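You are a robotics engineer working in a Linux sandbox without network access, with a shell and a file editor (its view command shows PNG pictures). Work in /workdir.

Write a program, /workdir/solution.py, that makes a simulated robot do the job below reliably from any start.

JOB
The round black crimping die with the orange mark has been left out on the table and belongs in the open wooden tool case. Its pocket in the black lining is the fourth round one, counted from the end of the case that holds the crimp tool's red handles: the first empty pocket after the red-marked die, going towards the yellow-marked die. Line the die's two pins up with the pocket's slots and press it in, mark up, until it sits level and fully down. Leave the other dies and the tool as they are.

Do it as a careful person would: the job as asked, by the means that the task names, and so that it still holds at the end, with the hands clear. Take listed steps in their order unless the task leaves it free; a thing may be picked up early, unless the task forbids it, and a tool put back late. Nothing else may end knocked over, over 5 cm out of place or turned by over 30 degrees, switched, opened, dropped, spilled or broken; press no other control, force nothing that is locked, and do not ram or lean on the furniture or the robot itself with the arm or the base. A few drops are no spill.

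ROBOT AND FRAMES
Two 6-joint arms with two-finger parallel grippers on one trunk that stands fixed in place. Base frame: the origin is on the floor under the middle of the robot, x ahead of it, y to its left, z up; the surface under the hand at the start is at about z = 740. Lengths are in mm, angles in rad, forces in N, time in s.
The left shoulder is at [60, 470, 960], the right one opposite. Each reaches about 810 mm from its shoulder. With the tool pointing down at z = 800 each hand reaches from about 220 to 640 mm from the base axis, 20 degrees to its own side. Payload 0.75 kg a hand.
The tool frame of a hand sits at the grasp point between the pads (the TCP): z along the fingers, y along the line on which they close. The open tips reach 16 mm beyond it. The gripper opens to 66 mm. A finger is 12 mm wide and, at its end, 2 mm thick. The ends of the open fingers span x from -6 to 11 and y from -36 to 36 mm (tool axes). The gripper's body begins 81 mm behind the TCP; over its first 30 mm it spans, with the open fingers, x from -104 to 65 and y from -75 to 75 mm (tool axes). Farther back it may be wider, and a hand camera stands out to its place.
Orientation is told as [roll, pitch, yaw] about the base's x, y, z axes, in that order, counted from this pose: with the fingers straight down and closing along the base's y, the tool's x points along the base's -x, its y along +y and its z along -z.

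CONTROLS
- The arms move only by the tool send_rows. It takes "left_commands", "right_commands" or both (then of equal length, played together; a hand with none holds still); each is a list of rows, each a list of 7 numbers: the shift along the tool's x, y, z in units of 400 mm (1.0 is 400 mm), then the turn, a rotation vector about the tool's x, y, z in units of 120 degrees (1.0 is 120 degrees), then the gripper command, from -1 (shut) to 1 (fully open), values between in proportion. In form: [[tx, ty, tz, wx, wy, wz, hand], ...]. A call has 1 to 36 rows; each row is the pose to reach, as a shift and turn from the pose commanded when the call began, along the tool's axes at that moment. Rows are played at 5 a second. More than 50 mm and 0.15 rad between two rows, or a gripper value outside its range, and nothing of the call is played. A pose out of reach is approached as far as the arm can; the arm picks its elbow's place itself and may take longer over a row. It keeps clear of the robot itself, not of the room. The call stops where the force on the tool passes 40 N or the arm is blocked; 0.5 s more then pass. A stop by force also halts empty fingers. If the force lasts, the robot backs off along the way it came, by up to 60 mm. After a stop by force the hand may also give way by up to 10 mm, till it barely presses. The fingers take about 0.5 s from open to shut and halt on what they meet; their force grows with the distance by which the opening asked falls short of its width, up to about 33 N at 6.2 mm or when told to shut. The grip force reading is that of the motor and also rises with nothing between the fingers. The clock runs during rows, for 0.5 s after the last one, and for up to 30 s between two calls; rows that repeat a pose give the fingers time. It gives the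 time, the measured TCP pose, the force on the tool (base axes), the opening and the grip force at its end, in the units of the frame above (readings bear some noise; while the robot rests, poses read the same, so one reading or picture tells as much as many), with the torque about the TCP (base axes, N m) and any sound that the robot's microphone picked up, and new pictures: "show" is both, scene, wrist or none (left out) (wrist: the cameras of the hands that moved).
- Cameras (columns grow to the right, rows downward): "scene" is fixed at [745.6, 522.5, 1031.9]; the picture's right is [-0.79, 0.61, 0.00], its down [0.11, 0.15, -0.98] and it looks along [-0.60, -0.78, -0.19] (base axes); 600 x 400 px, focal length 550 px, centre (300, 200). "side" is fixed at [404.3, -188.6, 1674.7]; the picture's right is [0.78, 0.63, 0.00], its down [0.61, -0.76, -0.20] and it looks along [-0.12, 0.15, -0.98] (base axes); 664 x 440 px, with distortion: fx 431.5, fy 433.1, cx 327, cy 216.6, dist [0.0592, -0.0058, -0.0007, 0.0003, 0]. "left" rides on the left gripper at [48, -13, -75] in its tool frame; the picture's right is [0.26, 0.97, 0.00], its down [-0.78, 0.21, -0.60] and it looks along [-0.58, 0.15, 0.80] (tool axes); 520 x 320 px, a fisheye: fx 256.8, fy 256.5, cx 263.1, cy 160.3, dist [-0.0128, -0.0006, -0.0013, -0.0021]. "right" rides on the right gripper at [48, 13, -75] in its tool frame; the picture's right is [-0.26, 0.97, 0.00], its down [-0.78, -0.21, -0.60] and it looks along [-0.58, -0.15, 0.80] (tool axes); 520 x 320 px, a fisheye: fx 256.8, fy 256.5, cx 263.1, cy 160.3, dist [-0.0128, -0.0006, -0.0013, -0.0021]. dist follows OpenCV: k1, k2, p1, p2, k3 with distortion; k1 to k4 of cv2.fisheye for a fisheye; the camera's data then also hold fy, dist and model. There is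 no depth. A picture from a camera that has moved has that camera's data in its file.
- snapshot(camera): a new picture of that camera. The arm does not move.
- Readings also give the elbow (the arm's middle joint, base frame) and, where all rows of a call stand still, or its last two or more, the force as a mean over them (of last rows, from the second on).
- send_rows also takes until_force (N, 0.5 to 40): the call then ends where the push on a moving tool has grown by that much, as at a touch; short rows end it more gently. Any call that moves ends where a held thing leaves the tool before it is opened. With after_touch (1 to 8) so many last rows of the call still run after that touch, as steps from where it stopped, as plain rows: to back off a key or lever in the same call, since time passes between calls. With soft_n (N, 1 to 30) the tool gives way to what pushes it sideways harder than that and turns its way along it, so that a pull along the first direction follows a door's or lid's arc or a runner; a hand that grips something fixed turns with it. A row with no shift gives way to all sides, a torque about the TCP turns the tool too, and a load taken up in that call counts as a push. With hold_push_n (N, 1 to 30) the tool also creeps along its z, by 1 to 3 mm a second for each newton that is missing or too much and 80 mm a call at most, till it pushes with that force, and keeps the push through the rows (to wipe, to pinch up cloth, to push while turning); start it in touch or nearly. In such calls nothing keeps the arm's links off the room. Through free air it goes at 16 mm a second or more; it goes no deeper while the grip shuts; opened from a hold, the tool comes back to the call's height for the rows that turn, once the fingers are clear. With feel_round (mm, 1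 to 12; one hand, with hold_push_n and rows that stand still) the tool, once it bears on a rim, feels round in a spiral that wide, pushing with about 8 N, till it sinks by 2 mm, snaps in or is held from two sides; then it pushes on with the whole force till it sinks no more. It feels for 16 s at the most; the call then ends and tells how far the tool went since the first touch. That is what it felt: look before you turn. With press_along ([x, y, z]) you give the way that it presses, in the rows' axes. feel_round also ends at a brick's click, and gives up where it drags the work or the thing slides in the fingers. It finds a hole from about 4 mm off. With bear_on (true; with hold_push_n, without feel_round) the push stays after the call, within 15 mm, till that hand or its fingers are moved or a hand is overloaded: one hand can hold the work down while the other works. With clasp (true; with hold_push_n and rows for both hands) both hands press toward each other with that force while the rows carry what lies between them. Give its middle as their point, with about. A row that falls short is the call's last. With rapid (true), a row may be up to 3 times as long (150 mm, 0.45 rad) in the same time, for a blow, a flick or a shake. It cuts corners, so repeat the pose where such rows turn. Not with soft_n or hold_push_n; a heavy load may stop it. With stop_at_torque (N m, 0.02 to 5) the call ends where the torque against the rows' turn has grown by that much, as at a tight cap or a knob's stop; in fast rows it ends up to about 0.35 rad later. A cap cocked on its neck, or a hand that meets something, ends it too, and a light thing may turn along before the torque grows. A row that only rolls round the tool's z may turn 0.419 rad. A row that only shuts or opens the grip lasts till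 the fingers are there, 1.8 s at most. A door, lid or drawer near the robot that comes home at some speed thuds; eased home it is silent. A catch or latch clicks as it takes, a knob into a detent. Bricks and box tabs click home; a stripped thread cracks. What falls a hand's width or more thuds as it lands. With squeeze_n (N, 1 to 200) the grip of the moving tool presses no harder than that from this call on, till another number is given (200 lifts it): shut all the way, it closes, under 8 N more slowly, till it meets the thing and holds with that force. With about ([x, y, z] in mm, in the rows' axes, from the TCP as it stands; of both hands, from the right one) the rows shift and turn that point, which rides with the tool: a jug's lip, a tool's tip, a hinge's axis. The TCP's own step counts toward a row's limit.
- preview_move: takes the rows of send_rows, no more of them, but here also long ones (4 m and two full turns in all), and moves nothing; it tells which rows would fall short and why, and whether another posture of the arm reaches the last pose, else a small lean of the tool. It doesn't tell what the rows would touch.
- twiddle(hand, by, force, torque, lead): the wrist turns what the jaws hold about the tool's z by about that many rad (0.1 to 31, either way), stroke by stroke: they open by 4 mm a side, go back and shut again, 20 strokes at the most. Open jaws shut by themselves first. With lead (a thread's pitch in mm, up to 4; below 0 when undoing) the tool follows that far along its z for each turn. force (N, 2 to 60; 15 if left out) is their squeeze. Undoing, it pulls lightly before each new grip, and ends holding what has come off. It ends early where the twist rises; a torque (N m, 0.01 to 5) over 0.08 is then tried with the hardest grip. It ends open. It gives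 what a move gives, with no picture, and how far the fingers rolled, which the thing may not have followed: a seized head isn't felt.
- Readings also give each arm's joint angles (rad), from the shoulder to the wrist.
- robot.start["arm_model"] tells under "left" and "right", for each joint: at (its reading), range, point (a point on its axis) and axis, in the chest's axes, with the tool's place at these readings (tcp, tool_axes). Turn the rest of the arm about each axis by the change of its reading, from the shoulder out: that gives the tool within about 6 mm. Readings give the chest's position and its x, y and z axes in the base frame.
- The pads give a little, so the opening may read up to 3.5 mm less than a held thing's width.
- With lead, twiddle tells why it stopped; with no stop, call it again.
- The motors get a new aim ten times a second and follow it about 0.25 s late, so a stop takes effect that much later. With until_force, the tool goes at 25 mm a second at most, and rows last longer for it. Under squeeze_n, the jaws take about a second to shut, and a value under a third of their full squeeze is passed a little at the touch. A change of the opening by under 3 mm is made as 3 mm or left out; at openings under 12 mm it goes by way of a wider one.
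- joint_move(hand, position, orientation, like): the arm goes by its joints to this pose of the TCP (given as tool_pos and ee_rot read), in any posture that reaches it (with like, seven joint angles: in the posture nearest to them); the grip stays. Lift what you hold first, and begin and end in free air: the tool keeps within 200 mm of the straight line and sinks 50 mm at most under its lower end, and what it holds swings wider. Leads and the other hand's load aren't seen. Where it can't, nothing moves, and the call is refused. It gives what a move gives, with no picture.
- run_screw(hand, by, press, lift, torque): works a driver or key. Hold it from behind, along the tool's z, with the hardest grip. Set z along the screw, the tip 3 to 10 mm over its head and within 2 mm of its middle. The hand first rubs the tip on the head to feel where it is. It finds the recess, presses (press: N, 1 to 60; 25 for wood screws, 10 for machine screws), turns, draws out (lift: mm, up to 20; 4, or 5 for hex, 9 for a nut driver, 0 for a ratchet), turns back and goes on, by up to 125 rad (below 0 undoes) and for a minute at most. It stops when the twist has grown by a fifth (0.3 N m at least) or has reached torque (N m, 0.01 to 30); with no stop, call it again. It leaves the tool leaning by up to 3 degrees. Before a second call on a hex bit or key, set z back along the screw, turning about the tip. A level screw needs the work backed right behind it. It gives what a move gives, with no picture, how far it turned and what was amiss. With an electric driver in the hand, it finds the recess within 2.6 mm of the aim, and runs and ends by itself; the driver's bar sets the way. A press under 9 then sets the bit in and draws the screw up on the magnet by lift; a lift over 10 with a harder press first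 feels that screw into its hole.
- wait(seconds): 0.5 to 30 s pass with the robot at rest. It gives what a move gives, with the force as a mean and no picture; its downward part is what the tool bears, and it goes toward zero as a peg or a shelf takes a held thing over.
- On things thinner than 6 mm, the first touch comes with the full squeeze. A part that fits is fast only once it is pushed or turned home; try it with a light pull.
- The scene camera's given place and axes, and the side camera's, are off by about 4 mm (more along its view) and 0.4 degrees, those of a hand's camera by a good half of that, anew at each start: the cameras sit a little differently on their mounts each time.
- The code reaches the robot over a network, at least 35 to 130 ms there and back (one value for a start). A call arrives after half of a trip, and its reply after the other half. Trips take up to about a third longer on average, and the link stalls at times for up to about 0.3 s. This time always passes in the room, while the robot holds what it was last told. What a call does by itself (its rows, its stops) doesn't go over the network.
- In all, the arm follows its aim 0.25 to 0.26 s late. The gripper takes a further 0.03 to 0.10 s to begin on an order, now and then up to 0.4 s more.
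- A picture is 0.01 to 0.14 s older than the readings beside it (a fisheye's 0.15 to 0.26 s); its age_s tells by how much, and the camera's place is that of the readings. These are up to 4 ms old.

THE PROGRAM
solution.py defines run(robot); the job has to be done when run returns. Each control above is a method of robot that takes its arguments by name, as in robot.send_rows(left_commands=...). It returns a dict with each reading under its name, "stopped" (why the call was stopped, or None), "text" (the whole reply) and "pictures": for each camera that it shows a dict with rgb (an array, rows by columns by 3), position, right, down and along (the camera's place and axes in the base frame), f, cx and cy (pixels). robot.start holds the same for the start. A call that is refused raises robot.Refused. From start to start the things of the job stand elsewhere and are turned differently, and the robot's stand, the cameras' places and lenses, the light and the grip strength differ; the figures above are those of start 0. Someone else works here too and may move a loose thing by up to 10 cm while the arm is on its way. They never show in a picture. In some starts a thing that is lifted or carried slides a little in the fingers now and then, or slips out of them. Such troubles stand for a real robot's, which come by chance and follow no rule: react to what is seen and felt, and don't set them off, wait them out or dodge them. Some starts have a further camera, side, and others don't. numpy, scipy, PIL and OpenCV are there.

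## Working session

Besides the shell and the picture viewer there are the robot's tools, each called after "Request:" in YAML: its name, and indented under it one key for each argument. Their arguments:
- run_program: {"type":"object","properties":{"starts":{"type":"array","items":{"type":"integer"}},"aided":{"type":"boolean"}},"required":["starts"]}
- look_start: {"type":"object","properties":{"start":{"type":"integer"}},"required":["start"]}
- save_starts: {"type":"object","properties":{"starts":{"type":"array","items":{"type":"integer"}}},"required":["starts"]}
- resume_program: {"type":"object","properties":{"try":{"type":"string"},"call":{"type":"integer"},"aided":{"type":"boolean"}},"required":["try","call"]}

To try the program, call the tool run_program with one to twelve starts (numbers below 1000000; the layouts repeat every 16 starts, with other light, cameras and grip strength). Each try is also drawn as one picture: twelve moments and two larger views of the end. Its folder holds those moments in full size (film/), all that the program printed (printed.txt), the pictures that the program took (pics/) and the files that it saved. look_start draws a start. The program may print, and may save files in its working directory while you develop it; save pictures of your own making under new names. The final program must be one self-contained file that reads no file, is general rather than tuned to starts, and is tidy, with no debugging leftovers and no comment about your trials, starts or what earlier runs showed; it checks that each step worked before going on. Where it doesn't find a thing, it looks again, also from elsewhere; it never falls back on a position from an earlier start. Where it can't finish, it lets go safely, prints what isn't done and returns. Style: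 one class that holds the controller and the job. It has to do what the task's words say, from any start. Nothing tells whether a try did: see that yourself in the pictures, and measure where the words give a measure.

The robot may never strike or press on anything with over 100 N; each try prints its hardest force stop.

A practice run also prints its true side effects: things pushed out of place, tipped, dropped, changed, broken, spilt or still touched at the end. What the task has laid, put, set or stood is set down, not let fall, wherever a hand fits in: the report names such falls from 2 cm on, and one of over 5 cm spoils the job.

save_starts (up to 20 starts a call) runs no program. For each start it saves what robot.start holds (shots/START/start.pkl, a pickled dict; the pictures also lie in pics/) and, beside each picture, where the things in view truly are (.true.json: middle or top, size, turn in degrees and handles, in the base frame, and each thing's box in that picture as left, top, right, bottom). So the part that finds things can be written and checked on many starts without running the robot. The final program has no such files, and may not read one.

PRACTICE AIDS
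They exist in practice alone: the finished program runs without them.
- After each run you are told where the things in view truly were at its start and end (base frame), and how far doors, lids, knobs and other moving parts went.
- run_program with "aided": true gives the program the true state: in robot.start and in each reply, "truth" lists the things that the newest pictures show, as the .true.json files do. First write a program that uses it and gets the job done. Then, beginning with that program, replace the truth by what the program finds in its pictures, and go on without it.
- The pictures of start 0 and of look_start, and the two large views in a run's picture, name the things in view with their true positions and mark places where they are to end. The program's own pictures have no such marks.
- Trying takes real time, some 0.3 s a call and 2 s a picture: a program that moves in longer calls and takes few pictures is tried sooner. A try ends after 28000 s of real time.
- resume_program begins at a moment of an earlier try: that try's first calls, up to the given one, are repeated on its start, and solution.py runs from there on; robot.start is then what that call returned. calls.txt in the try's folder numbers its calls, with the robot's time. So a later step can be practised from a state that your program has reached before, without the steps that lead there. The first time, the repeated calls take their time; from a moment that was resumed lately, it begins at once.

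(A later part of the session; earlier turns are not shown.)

Request:
run_program:
  starts: [5000,5001,5002,5003,5004,5005,5006,5007]

```text
start 5000: the program ran to its end; ended at 156 s after 104 calls; force stops 0; side effects: none; picture: runs/035_start5000/film.png
truly, at the start (base frame, mm): orange marked die middle [525.0, -298.0, 746.0], turned 45.0 degrees; fourth die pocket top [440.0, 127.0, 751.0], turned -90.0 degrees; yellow marked die middle [440.0, 52.0, 757.0], turned -90.0 degrees; locator die middle [432.0, 13.0, 757.0], turned -90.0 degrees; red marked die middle [441.0, 163.0, 757.0], turned -90.0 degrees; crimp tool case middle [477.0, 94.0, 755.0], turned -90.0 degrees; spare screw packet middle [467.0, -22.0, 757.0], turned -90.0 degrees; small hex key middle [443.0, -52.0, 752.0], turned -90.0 degrees; crimp ram middle [505.0, -5.0, 758.0], slid to -0.0 (shut 0.0, open 4.0); crimp tool middle [522.0, 95.0, 759.0], turned -90.0 degrees; crimp tool handle middle [489.0, 183.0, 759.0], turned to -0.0 degrees (shut 0.0, open 13.0); crimp gauge middle [516.0, 160.0, 753.0], turned -84.0 degrees; instruction sheet middle [636.0, 84.0, 824.0], its own corners [[692.0, -58.0, 876.0], [692.0, 226.0, 876.0], [580.0, 226.0, 772.0], [580.0, -58.0, 773.0]], 76% lying open; case lid middle [642.0, 94.0, 821.0], turned to 137.0 degrees (shut 0.0, open 137.0); test phone cord middle [475.0, 329.0, 769.0]; phone carton middle [543.0, 329.0, 775.0], turned -90.0 degrees
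truly, at the end (base frame, mm): orange marked die middle [442.0, 125.0, 757.0], turned -90.0 degrees; fourth die pocket top [440.0, 127.0, 751.0], turned -90.0 degrees; test phone cord middle [475.0, 329.0, 769.0]; green tie wire middle [455.0, 471.0, 758.0]; carton lid middle [541.0, 401.0, 775.0], turned to 238.7 degrees (shut 0.0, open 240.0); gun lever middle [454.0, 523.0, 753.0], turned to -0.0 degrees (shut 0.0, open 20.0); phone hook switch middle [550.0, 340.0, 780.0], slid to 0.0 (shut 0.0, open 8.0); termination gun middle [473.0, 527.0, 753.0], turned -90.0 degrees; phone carton middle [543.0, 329.0, 775.0], turned -90.0 degrees; test phone middle [551.0, 336.0, 771.0], turned -90.0 degrees; outer fold of the carton lid middle [539.0, 434.0, 741.0], turned to 0.7 degrees (shut -58.0, open 150.0); wire hook middle [479.0, 563.0, 751.0], turned -56.0 degrees; red marked die middle [441.0, 163.0, 757.0], turned -90.0 degrees; crimp tool handle middle [489.0, 183.0, 759.0], turned to -0.0 degrees (shut 0.0, open 13.0); test set power switch middle [681.0, -416.0, 889.0], turned to -14.0 degrees (shut -14.0, open 14.0); small hex key middle [443.0, -52.0, 752.0], turned -90.0 degrees
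truly, parts that move: crimp ram slides from 0 (shut) to 4 (open) mm: -0 at the start, -0 to -0 on the way, -0 at the end; crimp tool handle turns from 0 (shut) to 13 (open) degrees: -0 at the start, -0 to -0 on the way, -0 at the end; case lid turns from 0 (shut) to 137 (open) degrees: 137 at the start, 137 to 137 on the way, 137 at the end; second case latch turns from 0 (shut) to 110 (open) degrees: 84 at the start, 84 to 84.1 on the way, 84.1 at the end; carton lid turns from 0 (shut) to 240 (open) degrees: 238.7 at the start, 238.7 to 238.7 on the way, 238.7 at the end; gun lever turns from 0 (shut) to 20 (open) degrees: -0 at the start, -0 to -0 on the way, -0 at the end; phone hook switch slides from 0 (shut) to 8 (open) mm: 0 at the start, 0 to 0 on the way, 0 at the end; test set power switch turns from -14 (shut) to 14 (open) degrees: -14 at the start, -14 to -14 on the way, -14 at the end
The die sits level and fully down in its pocket.

start 5001: the program ran to its end; ended at 165 s after 110 calls; force stops 0; side effects: none; picture: runs/035_start5001/film.png
truly, at the start (base frame, mm): orange marked die middle [536.0, -300.0, 746.0], turned -14.0 degrees; fourth die pocket top [440.0, 127.0, 751.0], turned -90.0 degrees; yellow marked die middle [440.0, 52.0, 757.0], turned -90.0 degrees; locator die middle [432.0, 13.0, 757.0], turned -90.0 degrees; spare screw packet middle [467.0, -22.0, 757.0], turned -90.0 degrees; red marked die middle [441.0, 163.0, 757.0], turned -90.0 degrees; crimp tool case middle [477.0, 94.0, 755.0], turned -90.0 degrees; small hex key middle [443.0, -52.0, 752.0], turned -90.0 degrees; crimp ram middle [505.0, -5.0, 758.0], slid to -0.0 (shut 0.0, open 4.0); crimp tool middle [522.0, 95.0, 759.0],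 turned -90.0 degrees; crimp tool handle middle [489.0, 183.0, 759.0], turned to -0.0 degrees (shut 0.0, open 13.0); crimp gauge middle [516.0, 160.0, 753.0], turned -84.0 degrees; instruction sheet middle [636.0, 84.0, 824.0], its own corners [[692.0, -58.0, 876.0], [692.0, 226.0, 876.0], [580.0, 226.0, 772.0], [580.0, -58.0, 773.0]], 76% lying open; case lid middle [642.0, 94.0, 821.0], turned to 137.0 degrees (shut 0.0, open 137.0); second case latch middle [717.0, -29.0, 900.0], turned to 84.0 degrees (shut 0.0, open 110.0); test phone cord middle [475.0, 329.0, 769.0]
truly, at the end (base frame, mm): orange marked die middle [440.0, 125.0, 757.0], turned -90.0 degrees; fourth die pocket top [440.0, 127.0, 751.0], turned -90.0 degrees; test phone cord middle [475.0, 329.0, 769.0]; green tie wire middle [455.0, 471.0, 758.0]; red jumper wire middle [481.0, 311.0, 745.0]; carton lid middle [541.0, 401.0, 775.0], turned to 238.7 degrees (shut 0.0, open 240.0); gun lever middle [454.0, 523.0, 753.0], turned to -0.0 degrees (shut 0.0, open 20.0); phone hook switch middle [550.0, 340.0, 780.0], slid to 0.0 (shut 0.0, open 8.0); phone carton middle [543.0, 329.0, 775.0], turned -90.0 degrees; termination gun middle [473.0, 527.0, 753.0], turned -90.0 degrees; test phone middle [551.0, 336.0, 771.0], turned -90.0 degrees; outer fold of the carton lid middle [539.0, 434.0, 741.0], turned to 0.7 degrees (shut -58.0, open 150.0); wire hook middle [479.0, 563.0, 751.0], turned -56.0 degrees; red marked die middle [441.0, 163.0, 757.0], turned -90.0 degrees; crimp tool handle middle [489.0, 183.0, 759.0], turned to -0.0 degrees (shut 0.0, open 13.0); test set power switch middle [681.0, -416.0, 889.0], turned to -14.0 degrees (shut -14.0, open 14.0)
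truly, parts that move: crimp ram slides from 0 (shut) to 4 (open) mm: -0 at the start, -0 to -0 on the way, -0 at the end; crimp tool handle turns from 0 (shut) to 13 (open) degrees: -0 at the start, -0 to -0 on the way, -0 at the end; case lid turns from 0 (shut) to 137 (open) degrees: 137 at the start, 137 to 137 on the way, 137 at the end; second case latch turns from 0 (shut) to 110 (open) degrees: 84 at the start, 84 to 84 on the way, 84 at the end; test set power switch turns from -14 (shut) to 14 (open) degrees: -14 at the start, -14 to -14 on the way, -14 at the end; carton lid turns from 0 (shut) to 240 (open) degrees: 238.7 at the start, 238.7 to 238.7 on the way, 238.7 at the end; gun lever turns from 0 (shut) to 20 (open) degrees: -0 at the start, -0 to -0 on the way, -0 at the end; outer fold of the carton lid turns from -58 (shut) to 150 (open) degrees: 0.7 at the start, 0.7 to 0.7 on the way, 0.7 at the end
The die sits level and fully down in its pocket.

start 5002: the program ran to its end; ended at 256 s after 160 calls; force stops 0; side effects: none; picture: runs/035_start5002/film.png
truly, at the start (base frame, mm): orange marked die middle [569.0, -142.0, 746.0], turned 6.0 degrees; fourth die pocket top [490.0, 177.0, 751.0], turned -90.0 degrees; red marked die middle [491.0, 213.0, 757.0], turned -90.0 degrees; yellow marked die middle [490.0, 102.0, 757.0], turned -90.0 degrees; locator die middle [482.0, 63.0, 757.0], turned -90.0 degrees; crimp tool case middle [527.0, 145.0, 755.0], turned -90.0 degrees; crimp tool handle middle [539.0, 233.0, 759.0], turned to -0.0 degrees (shut 0.0, open 13.0); crimp gauge middle [566.0, 210.0, 753.0], turned -84.0 degrees; spare screw packet middle [517.0, 28.0, 757.0], turned -90.0 degrees;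 crimp tool middle [572.0, 145.0, 759.0], turned -90.0 degrees; crimp ram middle [555.0, 46.0, 758.0], slid to -0.0 (shut 0.0, open 4.0); small hex key middle [493.0, -2.0, 752.0], turned -90.0 degrees; test phone cord middle [525.0, 379.0, 769.0]; red jumper wire middle [531.0, 361.0, 745.0]; instruction sheet middle [686.0, 134.0, 824.0], its own corners [[742.0, -8.0, 876.0], [741.0, 276.0, 876.0], [630.0, 276.0, 772.0], [630.0, -8.0, 773.0]], 76% lying open; case lid middle [692.0, 144.0, 821.0], turned to 137.0 degrees (shut 0.0, open 137.0)
truly, at the end (base frame, mm): orange marked die middle [490.0, 177.0, 757.0], turned -90.0 degrees; fourth die pocket top [490.0, 177.0, 751.0], turned -90.0 degrees; test phone cord middle [525.0, 379.0, 769.0]; red jumper wire middle [531.0, 361.0, 745.0]; green tie wire middle [505.0, 521.0, 758.0]; red marked die middle [491.0, 213.0, 757.0], turned -90.0 degrees; phone hook switch middle [600.0, 390.0, 780.0], slid to 0.0 (shut 0.0, open 8.0); carton lid middle [591.0, 452.0, 775.0], turned to 238.7 degrees (shut 0.0, open 240.0); crimp tool handle middle [539.0, 233.0, 759.0], turned to -0.0 degrees (shut 0.0, open 13.0); phone carton middle [593.0, 379.0, 775.0], turned -90.0 degrees; gun lever middle [504.0, 573.0, 753.0], turned to -0.0 degrees (shut 0.0, open 20.0); test phone middle [601.0, 386.0, 771.0], turned -90.0 degrees; termination gun middle [522.0, 577.0, 753.0], turned -90.0 degrees; outer fold of the carton lid middle [589.0, 484.0, 741.0], turned to 0.7 degrees (shut -58.0, open 150.0); zero key middle [660.0, 386.0, 803.0], slid to -0.0 (shut 0.0, open 2.0); hash key middle [660.0, 375.0, 803.0], slid to -0.0 (shut 0.0, open 2.0)
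truly, parts that move: crimp tool handle turns from 0 (shut) to 13 (open) degrees: -0 at the start, -0 to -0 on the way, -0 at the end; crimp ram slides from 0 (shut) to 4 (open) mm: -0 at the start, -0 to -0 on the way, -0 at the end; case lid turns from 0 (shut) to 137 (open) degrees: 137 at the start, 137 to 137 on the way, 137 at the end; second case latch turns from 0 (shut) to 110 (open) degrees: 84 at the start, 84 to 84.2 on the way, 84.2 at the end; phone hook switch slides from 0 (shut) to 8 (open) mm: 0 at the start, 0 to 0 on the way, 0 at the end; carton lid turns from 0 (shut) to 240 (open) degrees: 238.7 at the start, 238.7 to 238.7 on the way, 238.7 at the end; gun lever turns from 0 (shut) to 20 (open) degrees: -0 at the start, -0 to -0 on the way, -0 at the end; outer fold of the carton lid turns from -58 (shut) to 150 (open) degrees: 0.7 at the start, 0.7 to 0.7 on the way, 0.7 at the end
Starting the step again: the left hand has lost its hold on the die.
The die sits level and fully down in its pocket.

start 5003: the program ran to its end; ended at 168 s after 113 calls; force stops 0; side effects: none; picture: runs/035_start5003/film.png
truly, at the start (base frame, mm): orange marked die middle [672.0, -260.0, 746.0], turned 162.0 degrees; fourth die pocket top [490.0, 77.0, 751.0], turned -90.0 degrees; red marked die middle [491.0, 113.0, 757.0], turned -90.0 degrees; yellow marked die middle [490.0, 2.0, 757.0], turned -90.0 degrees; locator die middle [482.0, -37.0, 757.0], turned -90.0 degrees; crimp tool handle middle [539.0, 133.0, 759.0], turned to -0.0 degrees (shut 0.0, open 13.0); crimp tool case middle [527.0, 44.0, 755.0], turned -90.0 degrees; crimp gauge middle [566.0, 110.0, 753.0], turned -84.0 degrees; spare screw packet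 middle [517.0, -72.0, 757.0], turned -90.0 degrees; test phone cord middle [525.0, 279.0, 769.0]; crimp tool middle [572.0, 45.0, 759.0], turned -90.0 degrees; crimp ram middle [555.0, -55.0, 758.0], slid to -0.0 (shut 0.0, open 4.0); small hex key middle [493.0, -102.0, 752.0], turned -90.0 degrees; instruction sheet middle [686.0, 34.0, 824.0], its own corners [[742.0, -108.0, 876.0], [742.0, 176.0, 876.0], [630.0, 176.0, 772.0], [630.0, -108.0, 773.0]], 76% lying open; phone hook switch middle [600.0, 290.0, 780.0], slid to 0.0 (shut 0.0, open 8.0); phone carton middle [593.0, 279.0, 775.0], turned -90.0 degrees
truly, at the end (base frame, mm): orange marked die middle [490.0, 75.0, 757.0], turned -90.0 degrees; fourth die pocket top [490.0, 77.0, 751.0], turned -90.0 degrees; green tie wire middle [505.0, 421.0, 758.0]; gun lever middle [504.0, 473.0, 753.0], turned to -0.0 degrees (shut 0.0, open 20.0); test phone cord middle [525.0, 279.0, 769.0]; termination gun middle [522.0, 477.0, 753.0], turned -90.0 degrees; wire hook middle [529.0, 513.0, 751.0], turned -56.0 degrees; carton lid middle [591.0, 351.0, 775.0], turned to 238.7 degrees (shut 0.0, open 240.0); phone hook switch middle [600.0, 290.0, 780.0], slid to 0.0 (shut 0.0, open 8.0); small hex key middle [493.0, -102.0, 752.0], turned -90.0 degrees; outer fold of the carton lid middle [589.0, 384.0, 741.0], turned to 0.7 degrees (shut -58.0, open 150.0); phone carton middle [593.0, 279.0, 775.0], turned -90.0 degrees; test phone middle [601.0, 286.0, 771.0], turned -90.0 degrees; spare screw packet middle [517.0, -72.0, 757.0], turned -90.0 degrees; clamp screw middle [547.0, 601.0, 756.0], turned to -0.0 degrees (shut 0.0, open 360.0); red marked die middle [491.0, 113.0, 757.0], turned -90.0 degrees
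truly, parts that move: crimp tool handle turns from 0 (shut) to 13 (open) degrees: -0 at the start, -0 to -0 on the way, -0 at the end; crimp ram slides from 0 (shut) to 4 (open) mm: -0 at the start, -0 to -0 on the way, -0 at the end; phone hook switch slides from 0 (shut) to 8 (open) mm: 0 at the start, 0 to 0 on the way, 0 at the end; case lid turns from 0 (shut) to 137 (open) degrees: 137 at the start, 137 to 137 on the way, 137 at the end; second case latch turns from 0 (shut) to 110 (open) degrees: 84 at the start, 84 to 84 on the way, 84 at the end; gun lever turns from 0 (shut) to 20 (open) degrees: -0 at the start, -0 to -0 on the way, -0 at the end; carton lid turns from 0 (shut) to 240 (open) degrees: 238.7 at the start, 238.7 to 238.7 on the way, 238.7 at the end; outer fold of the carton lid turns from -58 (shut) to 150 (open) degrees: 0.7 at the start, 0.7 to 0.7 on the way, 0.7 at the end
The die sits level and fully down in its pocket.

start 5004: the program ran to its end; ended at 156 s after 111 calls; force stops 0; side effects: none; picture: runs/035_start5004/film.png
truly, at the start (base frame, mm): orange marked die middle [484.0, -271.0, 746.0], turned 149.0 degrees; fourth die pocket top [440.0, 77.0, 751.0], turned -90.0 degrees; yellow marked die middle [440.0, 2.0, 757.0], turned -90.0 degrees; red marked die middle [441.0, 113.0, 757.0], turned -90.0 degrees; locator die middle [432.0, -37.0, 757.0], turned -90.0 degrees; crimp tool case middle [477.0, 44.0, 755.0], turned -90.0 degrees; crimp tool handle middle [489.0, 133.0, 759.0], turned to -0.0 degrees (shut 0.0, open 13.0); spare screw packet middle [467.0, -72.0, 757.0], turned -90.0 degrees; crimp tool middle [522.0, 45.0, 759.0], turned -90.0 degrees; crimp gauge middle [516.0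, 110.0, 753.0], turned -84.0 degrees; crimp ram middle [505.0, -55.0, 758.0], slid to -0.0 (shut 0.0, open 4.0); small hex key middle [443.0, -102.0, 752.0], turned -90.0 degrees; test phone plug middle [466.0, 242.0, 749.0], turned -90.0 degrees; instruction sheet middle [636.0, 34.0, 824.0], its own corners [[692.0, -108.0, 876.0], [692.0, 176.0, 876.0], [580.0, 176.0, 772.0], [580.0, -108.0, 773.0]], 76% lying open; case lid middle [642.0, 44.0, 821.0], turned to 137.0 degrees (shut 0.0, open 137.0); test phone cord middle [475.0, 279.0, 769.0]
truly, at the end (base frame, mm): orange marked die middle [440.0, 76.0, 757.0], turned -90.0 degrees; fourth die pocket top [440.0, 77.0, 751.0], turned -90.0 degrees; green tie wire middle [455.0, 421.0, 758.0]; gun lever middle [454.0, 473.0, 753.0], turned to -0.0 degrees (shut 0.0, open 20.0); test phone cord middle [475.0, 279.0, 769.0]; termination gun middle [472.0, 477.0, 753.0], turned -90.0 degrees; carton lid middle [541.0, 351.0, 775.0], turned to 238.7 degrees (shut 0.0, open 240.0); wire hook middle [479.0, 513.0, 751.0], turned -56.0 degrees; test phone plug middle [466.0, 242.0, 749.0], turned -90.0 degrees; phone hook switch middle [550.0, 290.0, 780.0], slid to 0.0 (shut 0.0, open 8.0); outer fold of the carton lid middle [539.0, 384.0, 741.0], turned to 0.7 degrees (shut -58.0, open 150.0); phone carton middle [543.0, 279.0, 775.0], turned -90.0 degrees; small hex key middle [443.0, -102.0, 752.0], turned -90.0 degrees; test phone middle [551.0, 286.0, 771.0], turned -90.0 degrees; clamp screw middle [497.0, 601.0, 756.0], turned to -0.0 degrees (shut 0.0, open 360.0); spare screw packet middle [467.0, -72.0, 757.0], turned -90.0 degrees
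truly, parts that move: crimp tool handle turns from 0 (shut) to 13 (open) degrees: -0 at the start, -0 to -0 on the way, -0 at the end; crimp ram slides from 0 (shut) to 4 (open) mm: -0 at the start, -0 to -0 on the way, -0 at the end; case lid turns from 0 (shut) to 137 (open) degrees: 137 at the start, 137 to 137 on the way, 137 at the end; second case latch turns from 0 (shut) to 110 (open) degrees: 84 at the start, 84 to 84 on the way, 84 at the end; gun lever turns from 0 (shut) to 20 (open) degrees: -0 at the start, -0 to -0 on the way, -0 at the end; carton lid turns from 0 (shut) to 240 (open) degrees: 238.7 at the start, 238.7 to 238.7 on the way, 238.7 at the end; phone hook switch slides from 0 (shut) to 8 (open) mm: 0 at the start, 0 to 0 on the way, 0 at the end; outer fold of the carton lid turns from -58 (shut) to 150 (open) degrees: 0.7 at the start, 0.7 to 0.7 on the way, 0.7 at the end
The die sits level and fully down in its pocket.

start 5005: the program ran to its end; ended at 153 s after 107 calls; force stops 0; side effects: none; picture: runs/035_start5005/film.png
truly, at the start (base frame, mm): orange marked die middle [552.0, -218.0, 746.0], turned -76.0 degrees; fourth die pocket top [390.0, 127.0, 751.0], turned -90.0 degrees; red marked die middle [391.0, 163.0, 757.0], turned -90.0 degrees; yellow marked die middle [390.0, 52.0, 757.0], turned -90.0 degrees; crimp tool case middle [427.0, 94.0, 755.0], turned -90.0 degrees; locator die middle [382.0, 13.0, 757.0], turned -90.0 degrees; crimp tool handle middle [439.0, 183.0, 759.0], turned to -0.0 degrees (shut 0.0, open 13.0); crimp gauge middle [466.0, 160.0, 753.0], turned -84.0 degrees; crimp tool middle [472.0, 95.0, 759.0], turned -90.0 degrees; spare screw packet middle [417.0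, -22.0, 757.0], turned -90.0 degrees; crimp ram middle [455.0, -5.0, 758.0], slid to -0.0 (shut 0.0, open 4.0); instruction sheet middle [586.0, 84.0, 824.0], its own corners [[642.0, -58.0, 876.0], [642.0, 226.0, 876.0], [530.0, 226.0, 772.0], [530.0, -58.0, 773.0]], 76% lying open; small hex key middle [393.0, -52.0, 752.0], turned -90.0 degrees; case lid middle [592.0, 94.0, 821.0], turned to 137.0 degrees (shut 0.0, open 137.0); test phone cord middle [425.0, 329.0, 769.0]; red jumper wire middle [431.0, 311.0, 745.0]
truly, at the end (base frame, mm): orange marked die middle [390.0, 127.0, 757.0], turned -91.0 degrees; fourth die pocket top [390.0, 127.0, 751.0], turned -90.0 degrees; test phone cord middle [425.0, 329.0, 769.0]; green tie wire middle [405.0, 471.0, 758.0]; carton lid middle [491.0, 402.0, 775.0], turned to 238.7 degrees (shut 0.0, open 240.0); phone hook switch middle [500.0, 340.0, 780.0], slid to 0.0 (shut 0.0, open 8.0); red jumper wire middle [431.0, 311.0, 745.0]; phone carton middle [493.0, 329.0, 775.0], turned -90.0 degrees; gun lever middle [404.0, 523.0, 753.0], turned to -0.0 degrees (shut 0.0, open 20.0); test phone middle [501.0, 336.0, 771.0], turned -90.0 degrees; termination gun middle [423.0, 527.0, 753.0], turned -90.0 degrees; hash key middle [560.0, 325.0, 803.0], slid to -0.0 (shut 0.0, open 2.0); outer fold of the carton lid middle [489.0, 434.0, 741.0], turned to 0.7 degrees (shut -58.0, open 150.0); wire hook middle [429.0, 563.0, 751.0], turned -56.0 degrees; test set power switch middle [631.0, -416.0, 889.0], turned to -14.0 degrees (shut -14.0, open 14.0); crimp tool handle middle [439.0, 182.0, 759.0], turned to -0.0 degrees (shut 0.0, open 13.0)
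truly, parts that move: crimp tool handle turns from 0 (shut) to 13 (open) degrees: -0 at the start, -0 to -0 on the way, -0 at the end; crimp ram slides from 0 (shut) to 4 (open) mm: -0 at the start, -0 to -0 on the way, -0 at the end; case lid turns from 0 (shut) to 137 (open) degrees: 137 at the start, 137 to 137 on the way, 137 at the end; test set power switch turns from -14 (shut) to 14 (open) degrees: -14 at the start, -14 to -14 on the way, -14 at the end; carton lid turns from 0 (shut) to 240 (open) degrees: 238.7 at the start, 238.7 to 238.7 on the way, 238.7 at the end; phone hook switch slides from 0 (shut) to 8 (open) mm: 0 at the start, 0 to 0 on the way, 0 at the end; gun lever turns from 0 (shut) to 20 (open) degrees: -0 at the start, -0 to -0 on the way, -0 at the end; star key slides from 0 (shut) to 2 (open) mm: -0 at the start, -0 to -0 on the way, -0 at the end
The die sits level and fully down in its pocket.

start 5006: the program ran to its end; ended at 278 s after 205 calls; force stops 0; side effects: none; picture: runs/035_start5006/film.png
truly, at the start (base frame, mm): orange marked die middle [529.0, -262.0, 746.0], turned 29.0 degrees; fourth die pocket top [490.0, 77.0, 751.0], turned -90.0 degrees; red marked die middle [491.0, 113.0, 757.0], turned -90.0 degrees; yellow marked die middle [490.0, 2.0, 757.0], turned -90.0 degrees; small hex key middle [493.0, -102.0, 752.0], turned -90.0 degrees; locator die middle [482.0, -37.0, 757.0], turned -90.0 degrees; crimp tool case middle [527.0, 44.0, 755.0], turned -90.0 degrees; crimp tool handle middle [539.0, 133.0, 759.0], turned to -0.0 degrees (shut 0.0, open 13.0); spare screw packet middle [517.0, -72.0, 757.0], turned -90.0 degrees; crimp gauge middle [566.0, 110.0, 753.0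], turned -84.0 degrees; crimp tool middle [572.0, 45.0, 759.0], turned -90.0 degrees; crimp ram middle [555.0, -55.0, 758.0], slid to -0.0 (shut 0.0, open 4.0); test set power switch middle [731.0, -466.0, 889.0], turned to -14.0 degrees (shut -14.0, open 14.0); test phone cord middle [525.0, 279.0, 769.0]; red jumper wire middle [531.0, 261.0, 745.0]; instruction sheet middle [686.0, 34.0, 824.0], its own corners [[742.0, -108.0, 876.0], [742.0, 176.0, 876.0], [630.0, 176.0, 772.0], [630.0, -108.0, 773.0]], 76% lying open
truly, at the end (base frame, mm): orange marked die middle [491.0, 75.0, 757.0], turned -90.0 degrees; fourth die pocket top [490.0, 76.0, 751.0], turned -90.0 degrees; green tie wire middle [505.0, 421.0, 758.0]; gun lever middle [504.0, 473.0, 753.0], turned to -0.0 degrees (shut 0.0, open 20.0); test phone cord middle [525.0, 279.0, 769.0]; termination gun middle [522.0, 477.0, 753.0], turned -90.0 degrees; wire hook middle [529.0, 513.0, 751.0], turned -56.0 degrees; carton lid middle [591.0, 351.0, 775.0], turned to 238.7 degrees (shut 0.0, open 240.0); red jumper wire middle [531.0, 261.0, 745.0]; phone hook switch middle [600.0, 290.0, 780.0], slid to 0.0 (shut 0.0, open 8.0); outer fold of the carton lid middle [589.0, 384.0, 741.0], turned to 0.7 degrees (shut -58.0, open 150.0); phone carton middle [593.0, 279.0, 775.0], turned -90.0 degrees; test phone middle [601.0, 286.0, 771.0], turned -90.0 degrees; small hex key middle [493.0, -102.0, 752.0], turned -90.0 degrees; star key middle [660.0, 298.0, 803.0], slid to -0.0 (shut 0.0, open 2.0); clamp screw middle [547.0, 601.0, 756.0], turned to -0.0 degrees (shut 0.0, open 360.0)
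truly, parts that move: crimp tool handle turns from 0 (shut) to 13 (open) degrees: -0 at the start, -0 to -0 on the way, -0 at the end; crimp ram slides from 0 (shut) to 4 (open) mm: -0 at the start, -0 to -0 on the way, -0 at the end; test set power switch turns from -14 (shut) to 14 (open) degrees: -14 at the start, -14 to -14 on the way, -14 at the end; case lid turns from 0 (shut) to 137 (open) degrees: 137 at the start, 137 to 137 on the way, 137 at the end; gun lever turns from 0 (shut) to 20 (open) degrees: -0 at the start, -0 to -0 on the way, -0 at the end; carton lid turns from 0 (shut) to 240 (open) degrees: 238.7 at the start, 238.7 to 238.7 on the way, 238.7 at the end; phone hook switch slides from 0 (shut) to 8 (open) mm: 0 at the start, 0 to 0 on the way, 0 at the end; outer fold of the carton lid turns from -58 (shut) to 150 (open) degrees: 0.7 at the start, 0.7 to 0.7 on the way, 0.7 at the end
Starting the step again: the die does not enter the pocket.
The die sits level and fully down in its pocket.

start 5007: the program ran to its end; ended at 170 s after 118 calls; force stops 0; side effects: none; picture: runs/035_start5007/film.png
truly, at the start (base frame, mm): orange marked die middle [582.0, -238.0, 746.0], turned -95.0 degrees; fourth die pocket top [490.0, 127.0, 751.0], turned -90.0 degrees; red marked die middle [491.0, 163.0, 757.0], turned -90.0 degrees; yellow marked die middle [490.0, 52.0, 757.0], turned -90.0 degrees; locator die middle [482.0, 13.0, 757.0], turned -90.0 degrees; small hex key middle [493.0, -52.0, 752.0], turned -90.0 degrees; crimp tool case middle [527.0, 95.0, 755.0], turned -90.0 degrees; crimp tool handle middle [539.0, 183.0, 759.0], turned to -0.0 degrees (shut 0.0, open 13.0); spare screw packet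 middle [517.0, -22.0, 757.0], turned -90.0 degrees; crimp gauge middle [566.0, 160.0, 753.0], turned -84.0 degrees; crimp tool middle [572.0, 95.0, 759.0], turned -90.0 degrees; crimp ram middle [555.0, -4.0, 758.0], slid to -0.0 (shut 0.0, open 4.0); test phone cord middle [525.0, 329.0, 769.0]; red jumper wire middle [531.0, 311.0, 745.0]; instruction sheet middle [686.0, 84.0, 824.0], its own corners [[742.0, -58.0, 876.0], [741.0, 226.0, 876.0], [630.0, 226.0, 772.0], [630.0, -58.0, 773.0]], 76% lying open; case lid middle [692.0, 94.0, 821.0], turned to 137.0 degrees (shut 0.0, open 137.0)
truly, at the end (base frame, mm): orange marked die middle [491.0, 125.0, 757.0], turned -90.0 degrees; fourth die pocket top [490.0, 125.0, 751.0], turned -90.0 degrees; test phone cord middle [525.0, 329.0, 769.0]; green tie wire middle [505.0, 471.0, 758.0]; red jumper wire middle [531.0, 311.0, 745.0]; gun lever middle [504.0, 523.0, 753.0], turned to -0.0 degrees (shut 0.0, open 20.0); carton lid middle [591.0, 402.0, 775.0], turned to 238.7 degrees (shut 0.0, open 240.0); phone hook switch middle [600.0, 340.0, 780.0], slid to 0.0 (shut 0.0, open 8.0); termination gun middle [522.0, 527.0, 753.0], turned -90.0 degrees; phone carton middle [593.0, 329.0, 775.0], turned -90.0 degrees; red marked die middle [492.0, 163.0, 757.0], turned -90.0 degrees; test phone middle [601.0, 336.0, 771.0], turned -90.0 degrees; wire hook middle [529.0, 563.0, 751.0], turned -56.0 degrees; outer fold of the carton lid middle [589.0, 434.0, 741.0], turned to 0.7 degrees (shut -58.0, open 150.0); crimp tool handle middle [539.0, 181.0, 759.0], turned to -0.0 degrees (shut 0.0, open 13.0); small hex key middle [494.0, -54.0, 752.0], turned -89.0 degrees
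truly, parts that move: crimp tool handle turns from 0 (shut) to 13 (open) degrees: -0 at the start, -0 to -0 on the way, -0 at the end; crimp ram slides from 0 (shut) to 4 (open) mm: -0 at the start, -0 to -0 on the way, -0 at the end; case lid turns from 0 (shut) to 137 (open) degrees: 137 at the start, 137 to 137 on the way, 137 at the end; second case latch turns from 0 (shut) to 110 (open) degrees: 84 at the start, 84 to 84 on the way, 84 at the end; gun lever turns from 0 (shut) to 20 (open) degrees: -0 at the start, -0 to -0 on the way, -0 at the end; carton lid turns from 0 (shut) to 240 (open) degrees: 238.7 at the start, 238.7 to 238.7 on the way, 238.7 at the end; phone hook switch slides from 0 (shut) to 8 (open) mm: 0 at the start, 0 to 0 on the way, 0 at the end; outer fold of the carton lid turns from -58 (shut) to 150 (open) degrees: 0.7 at the start, 0.7 to 0.7 on the way, 0.7 at the end
Starting the step again: the die is not seen where it was.
The die sits level and fully down in its pocket.
```

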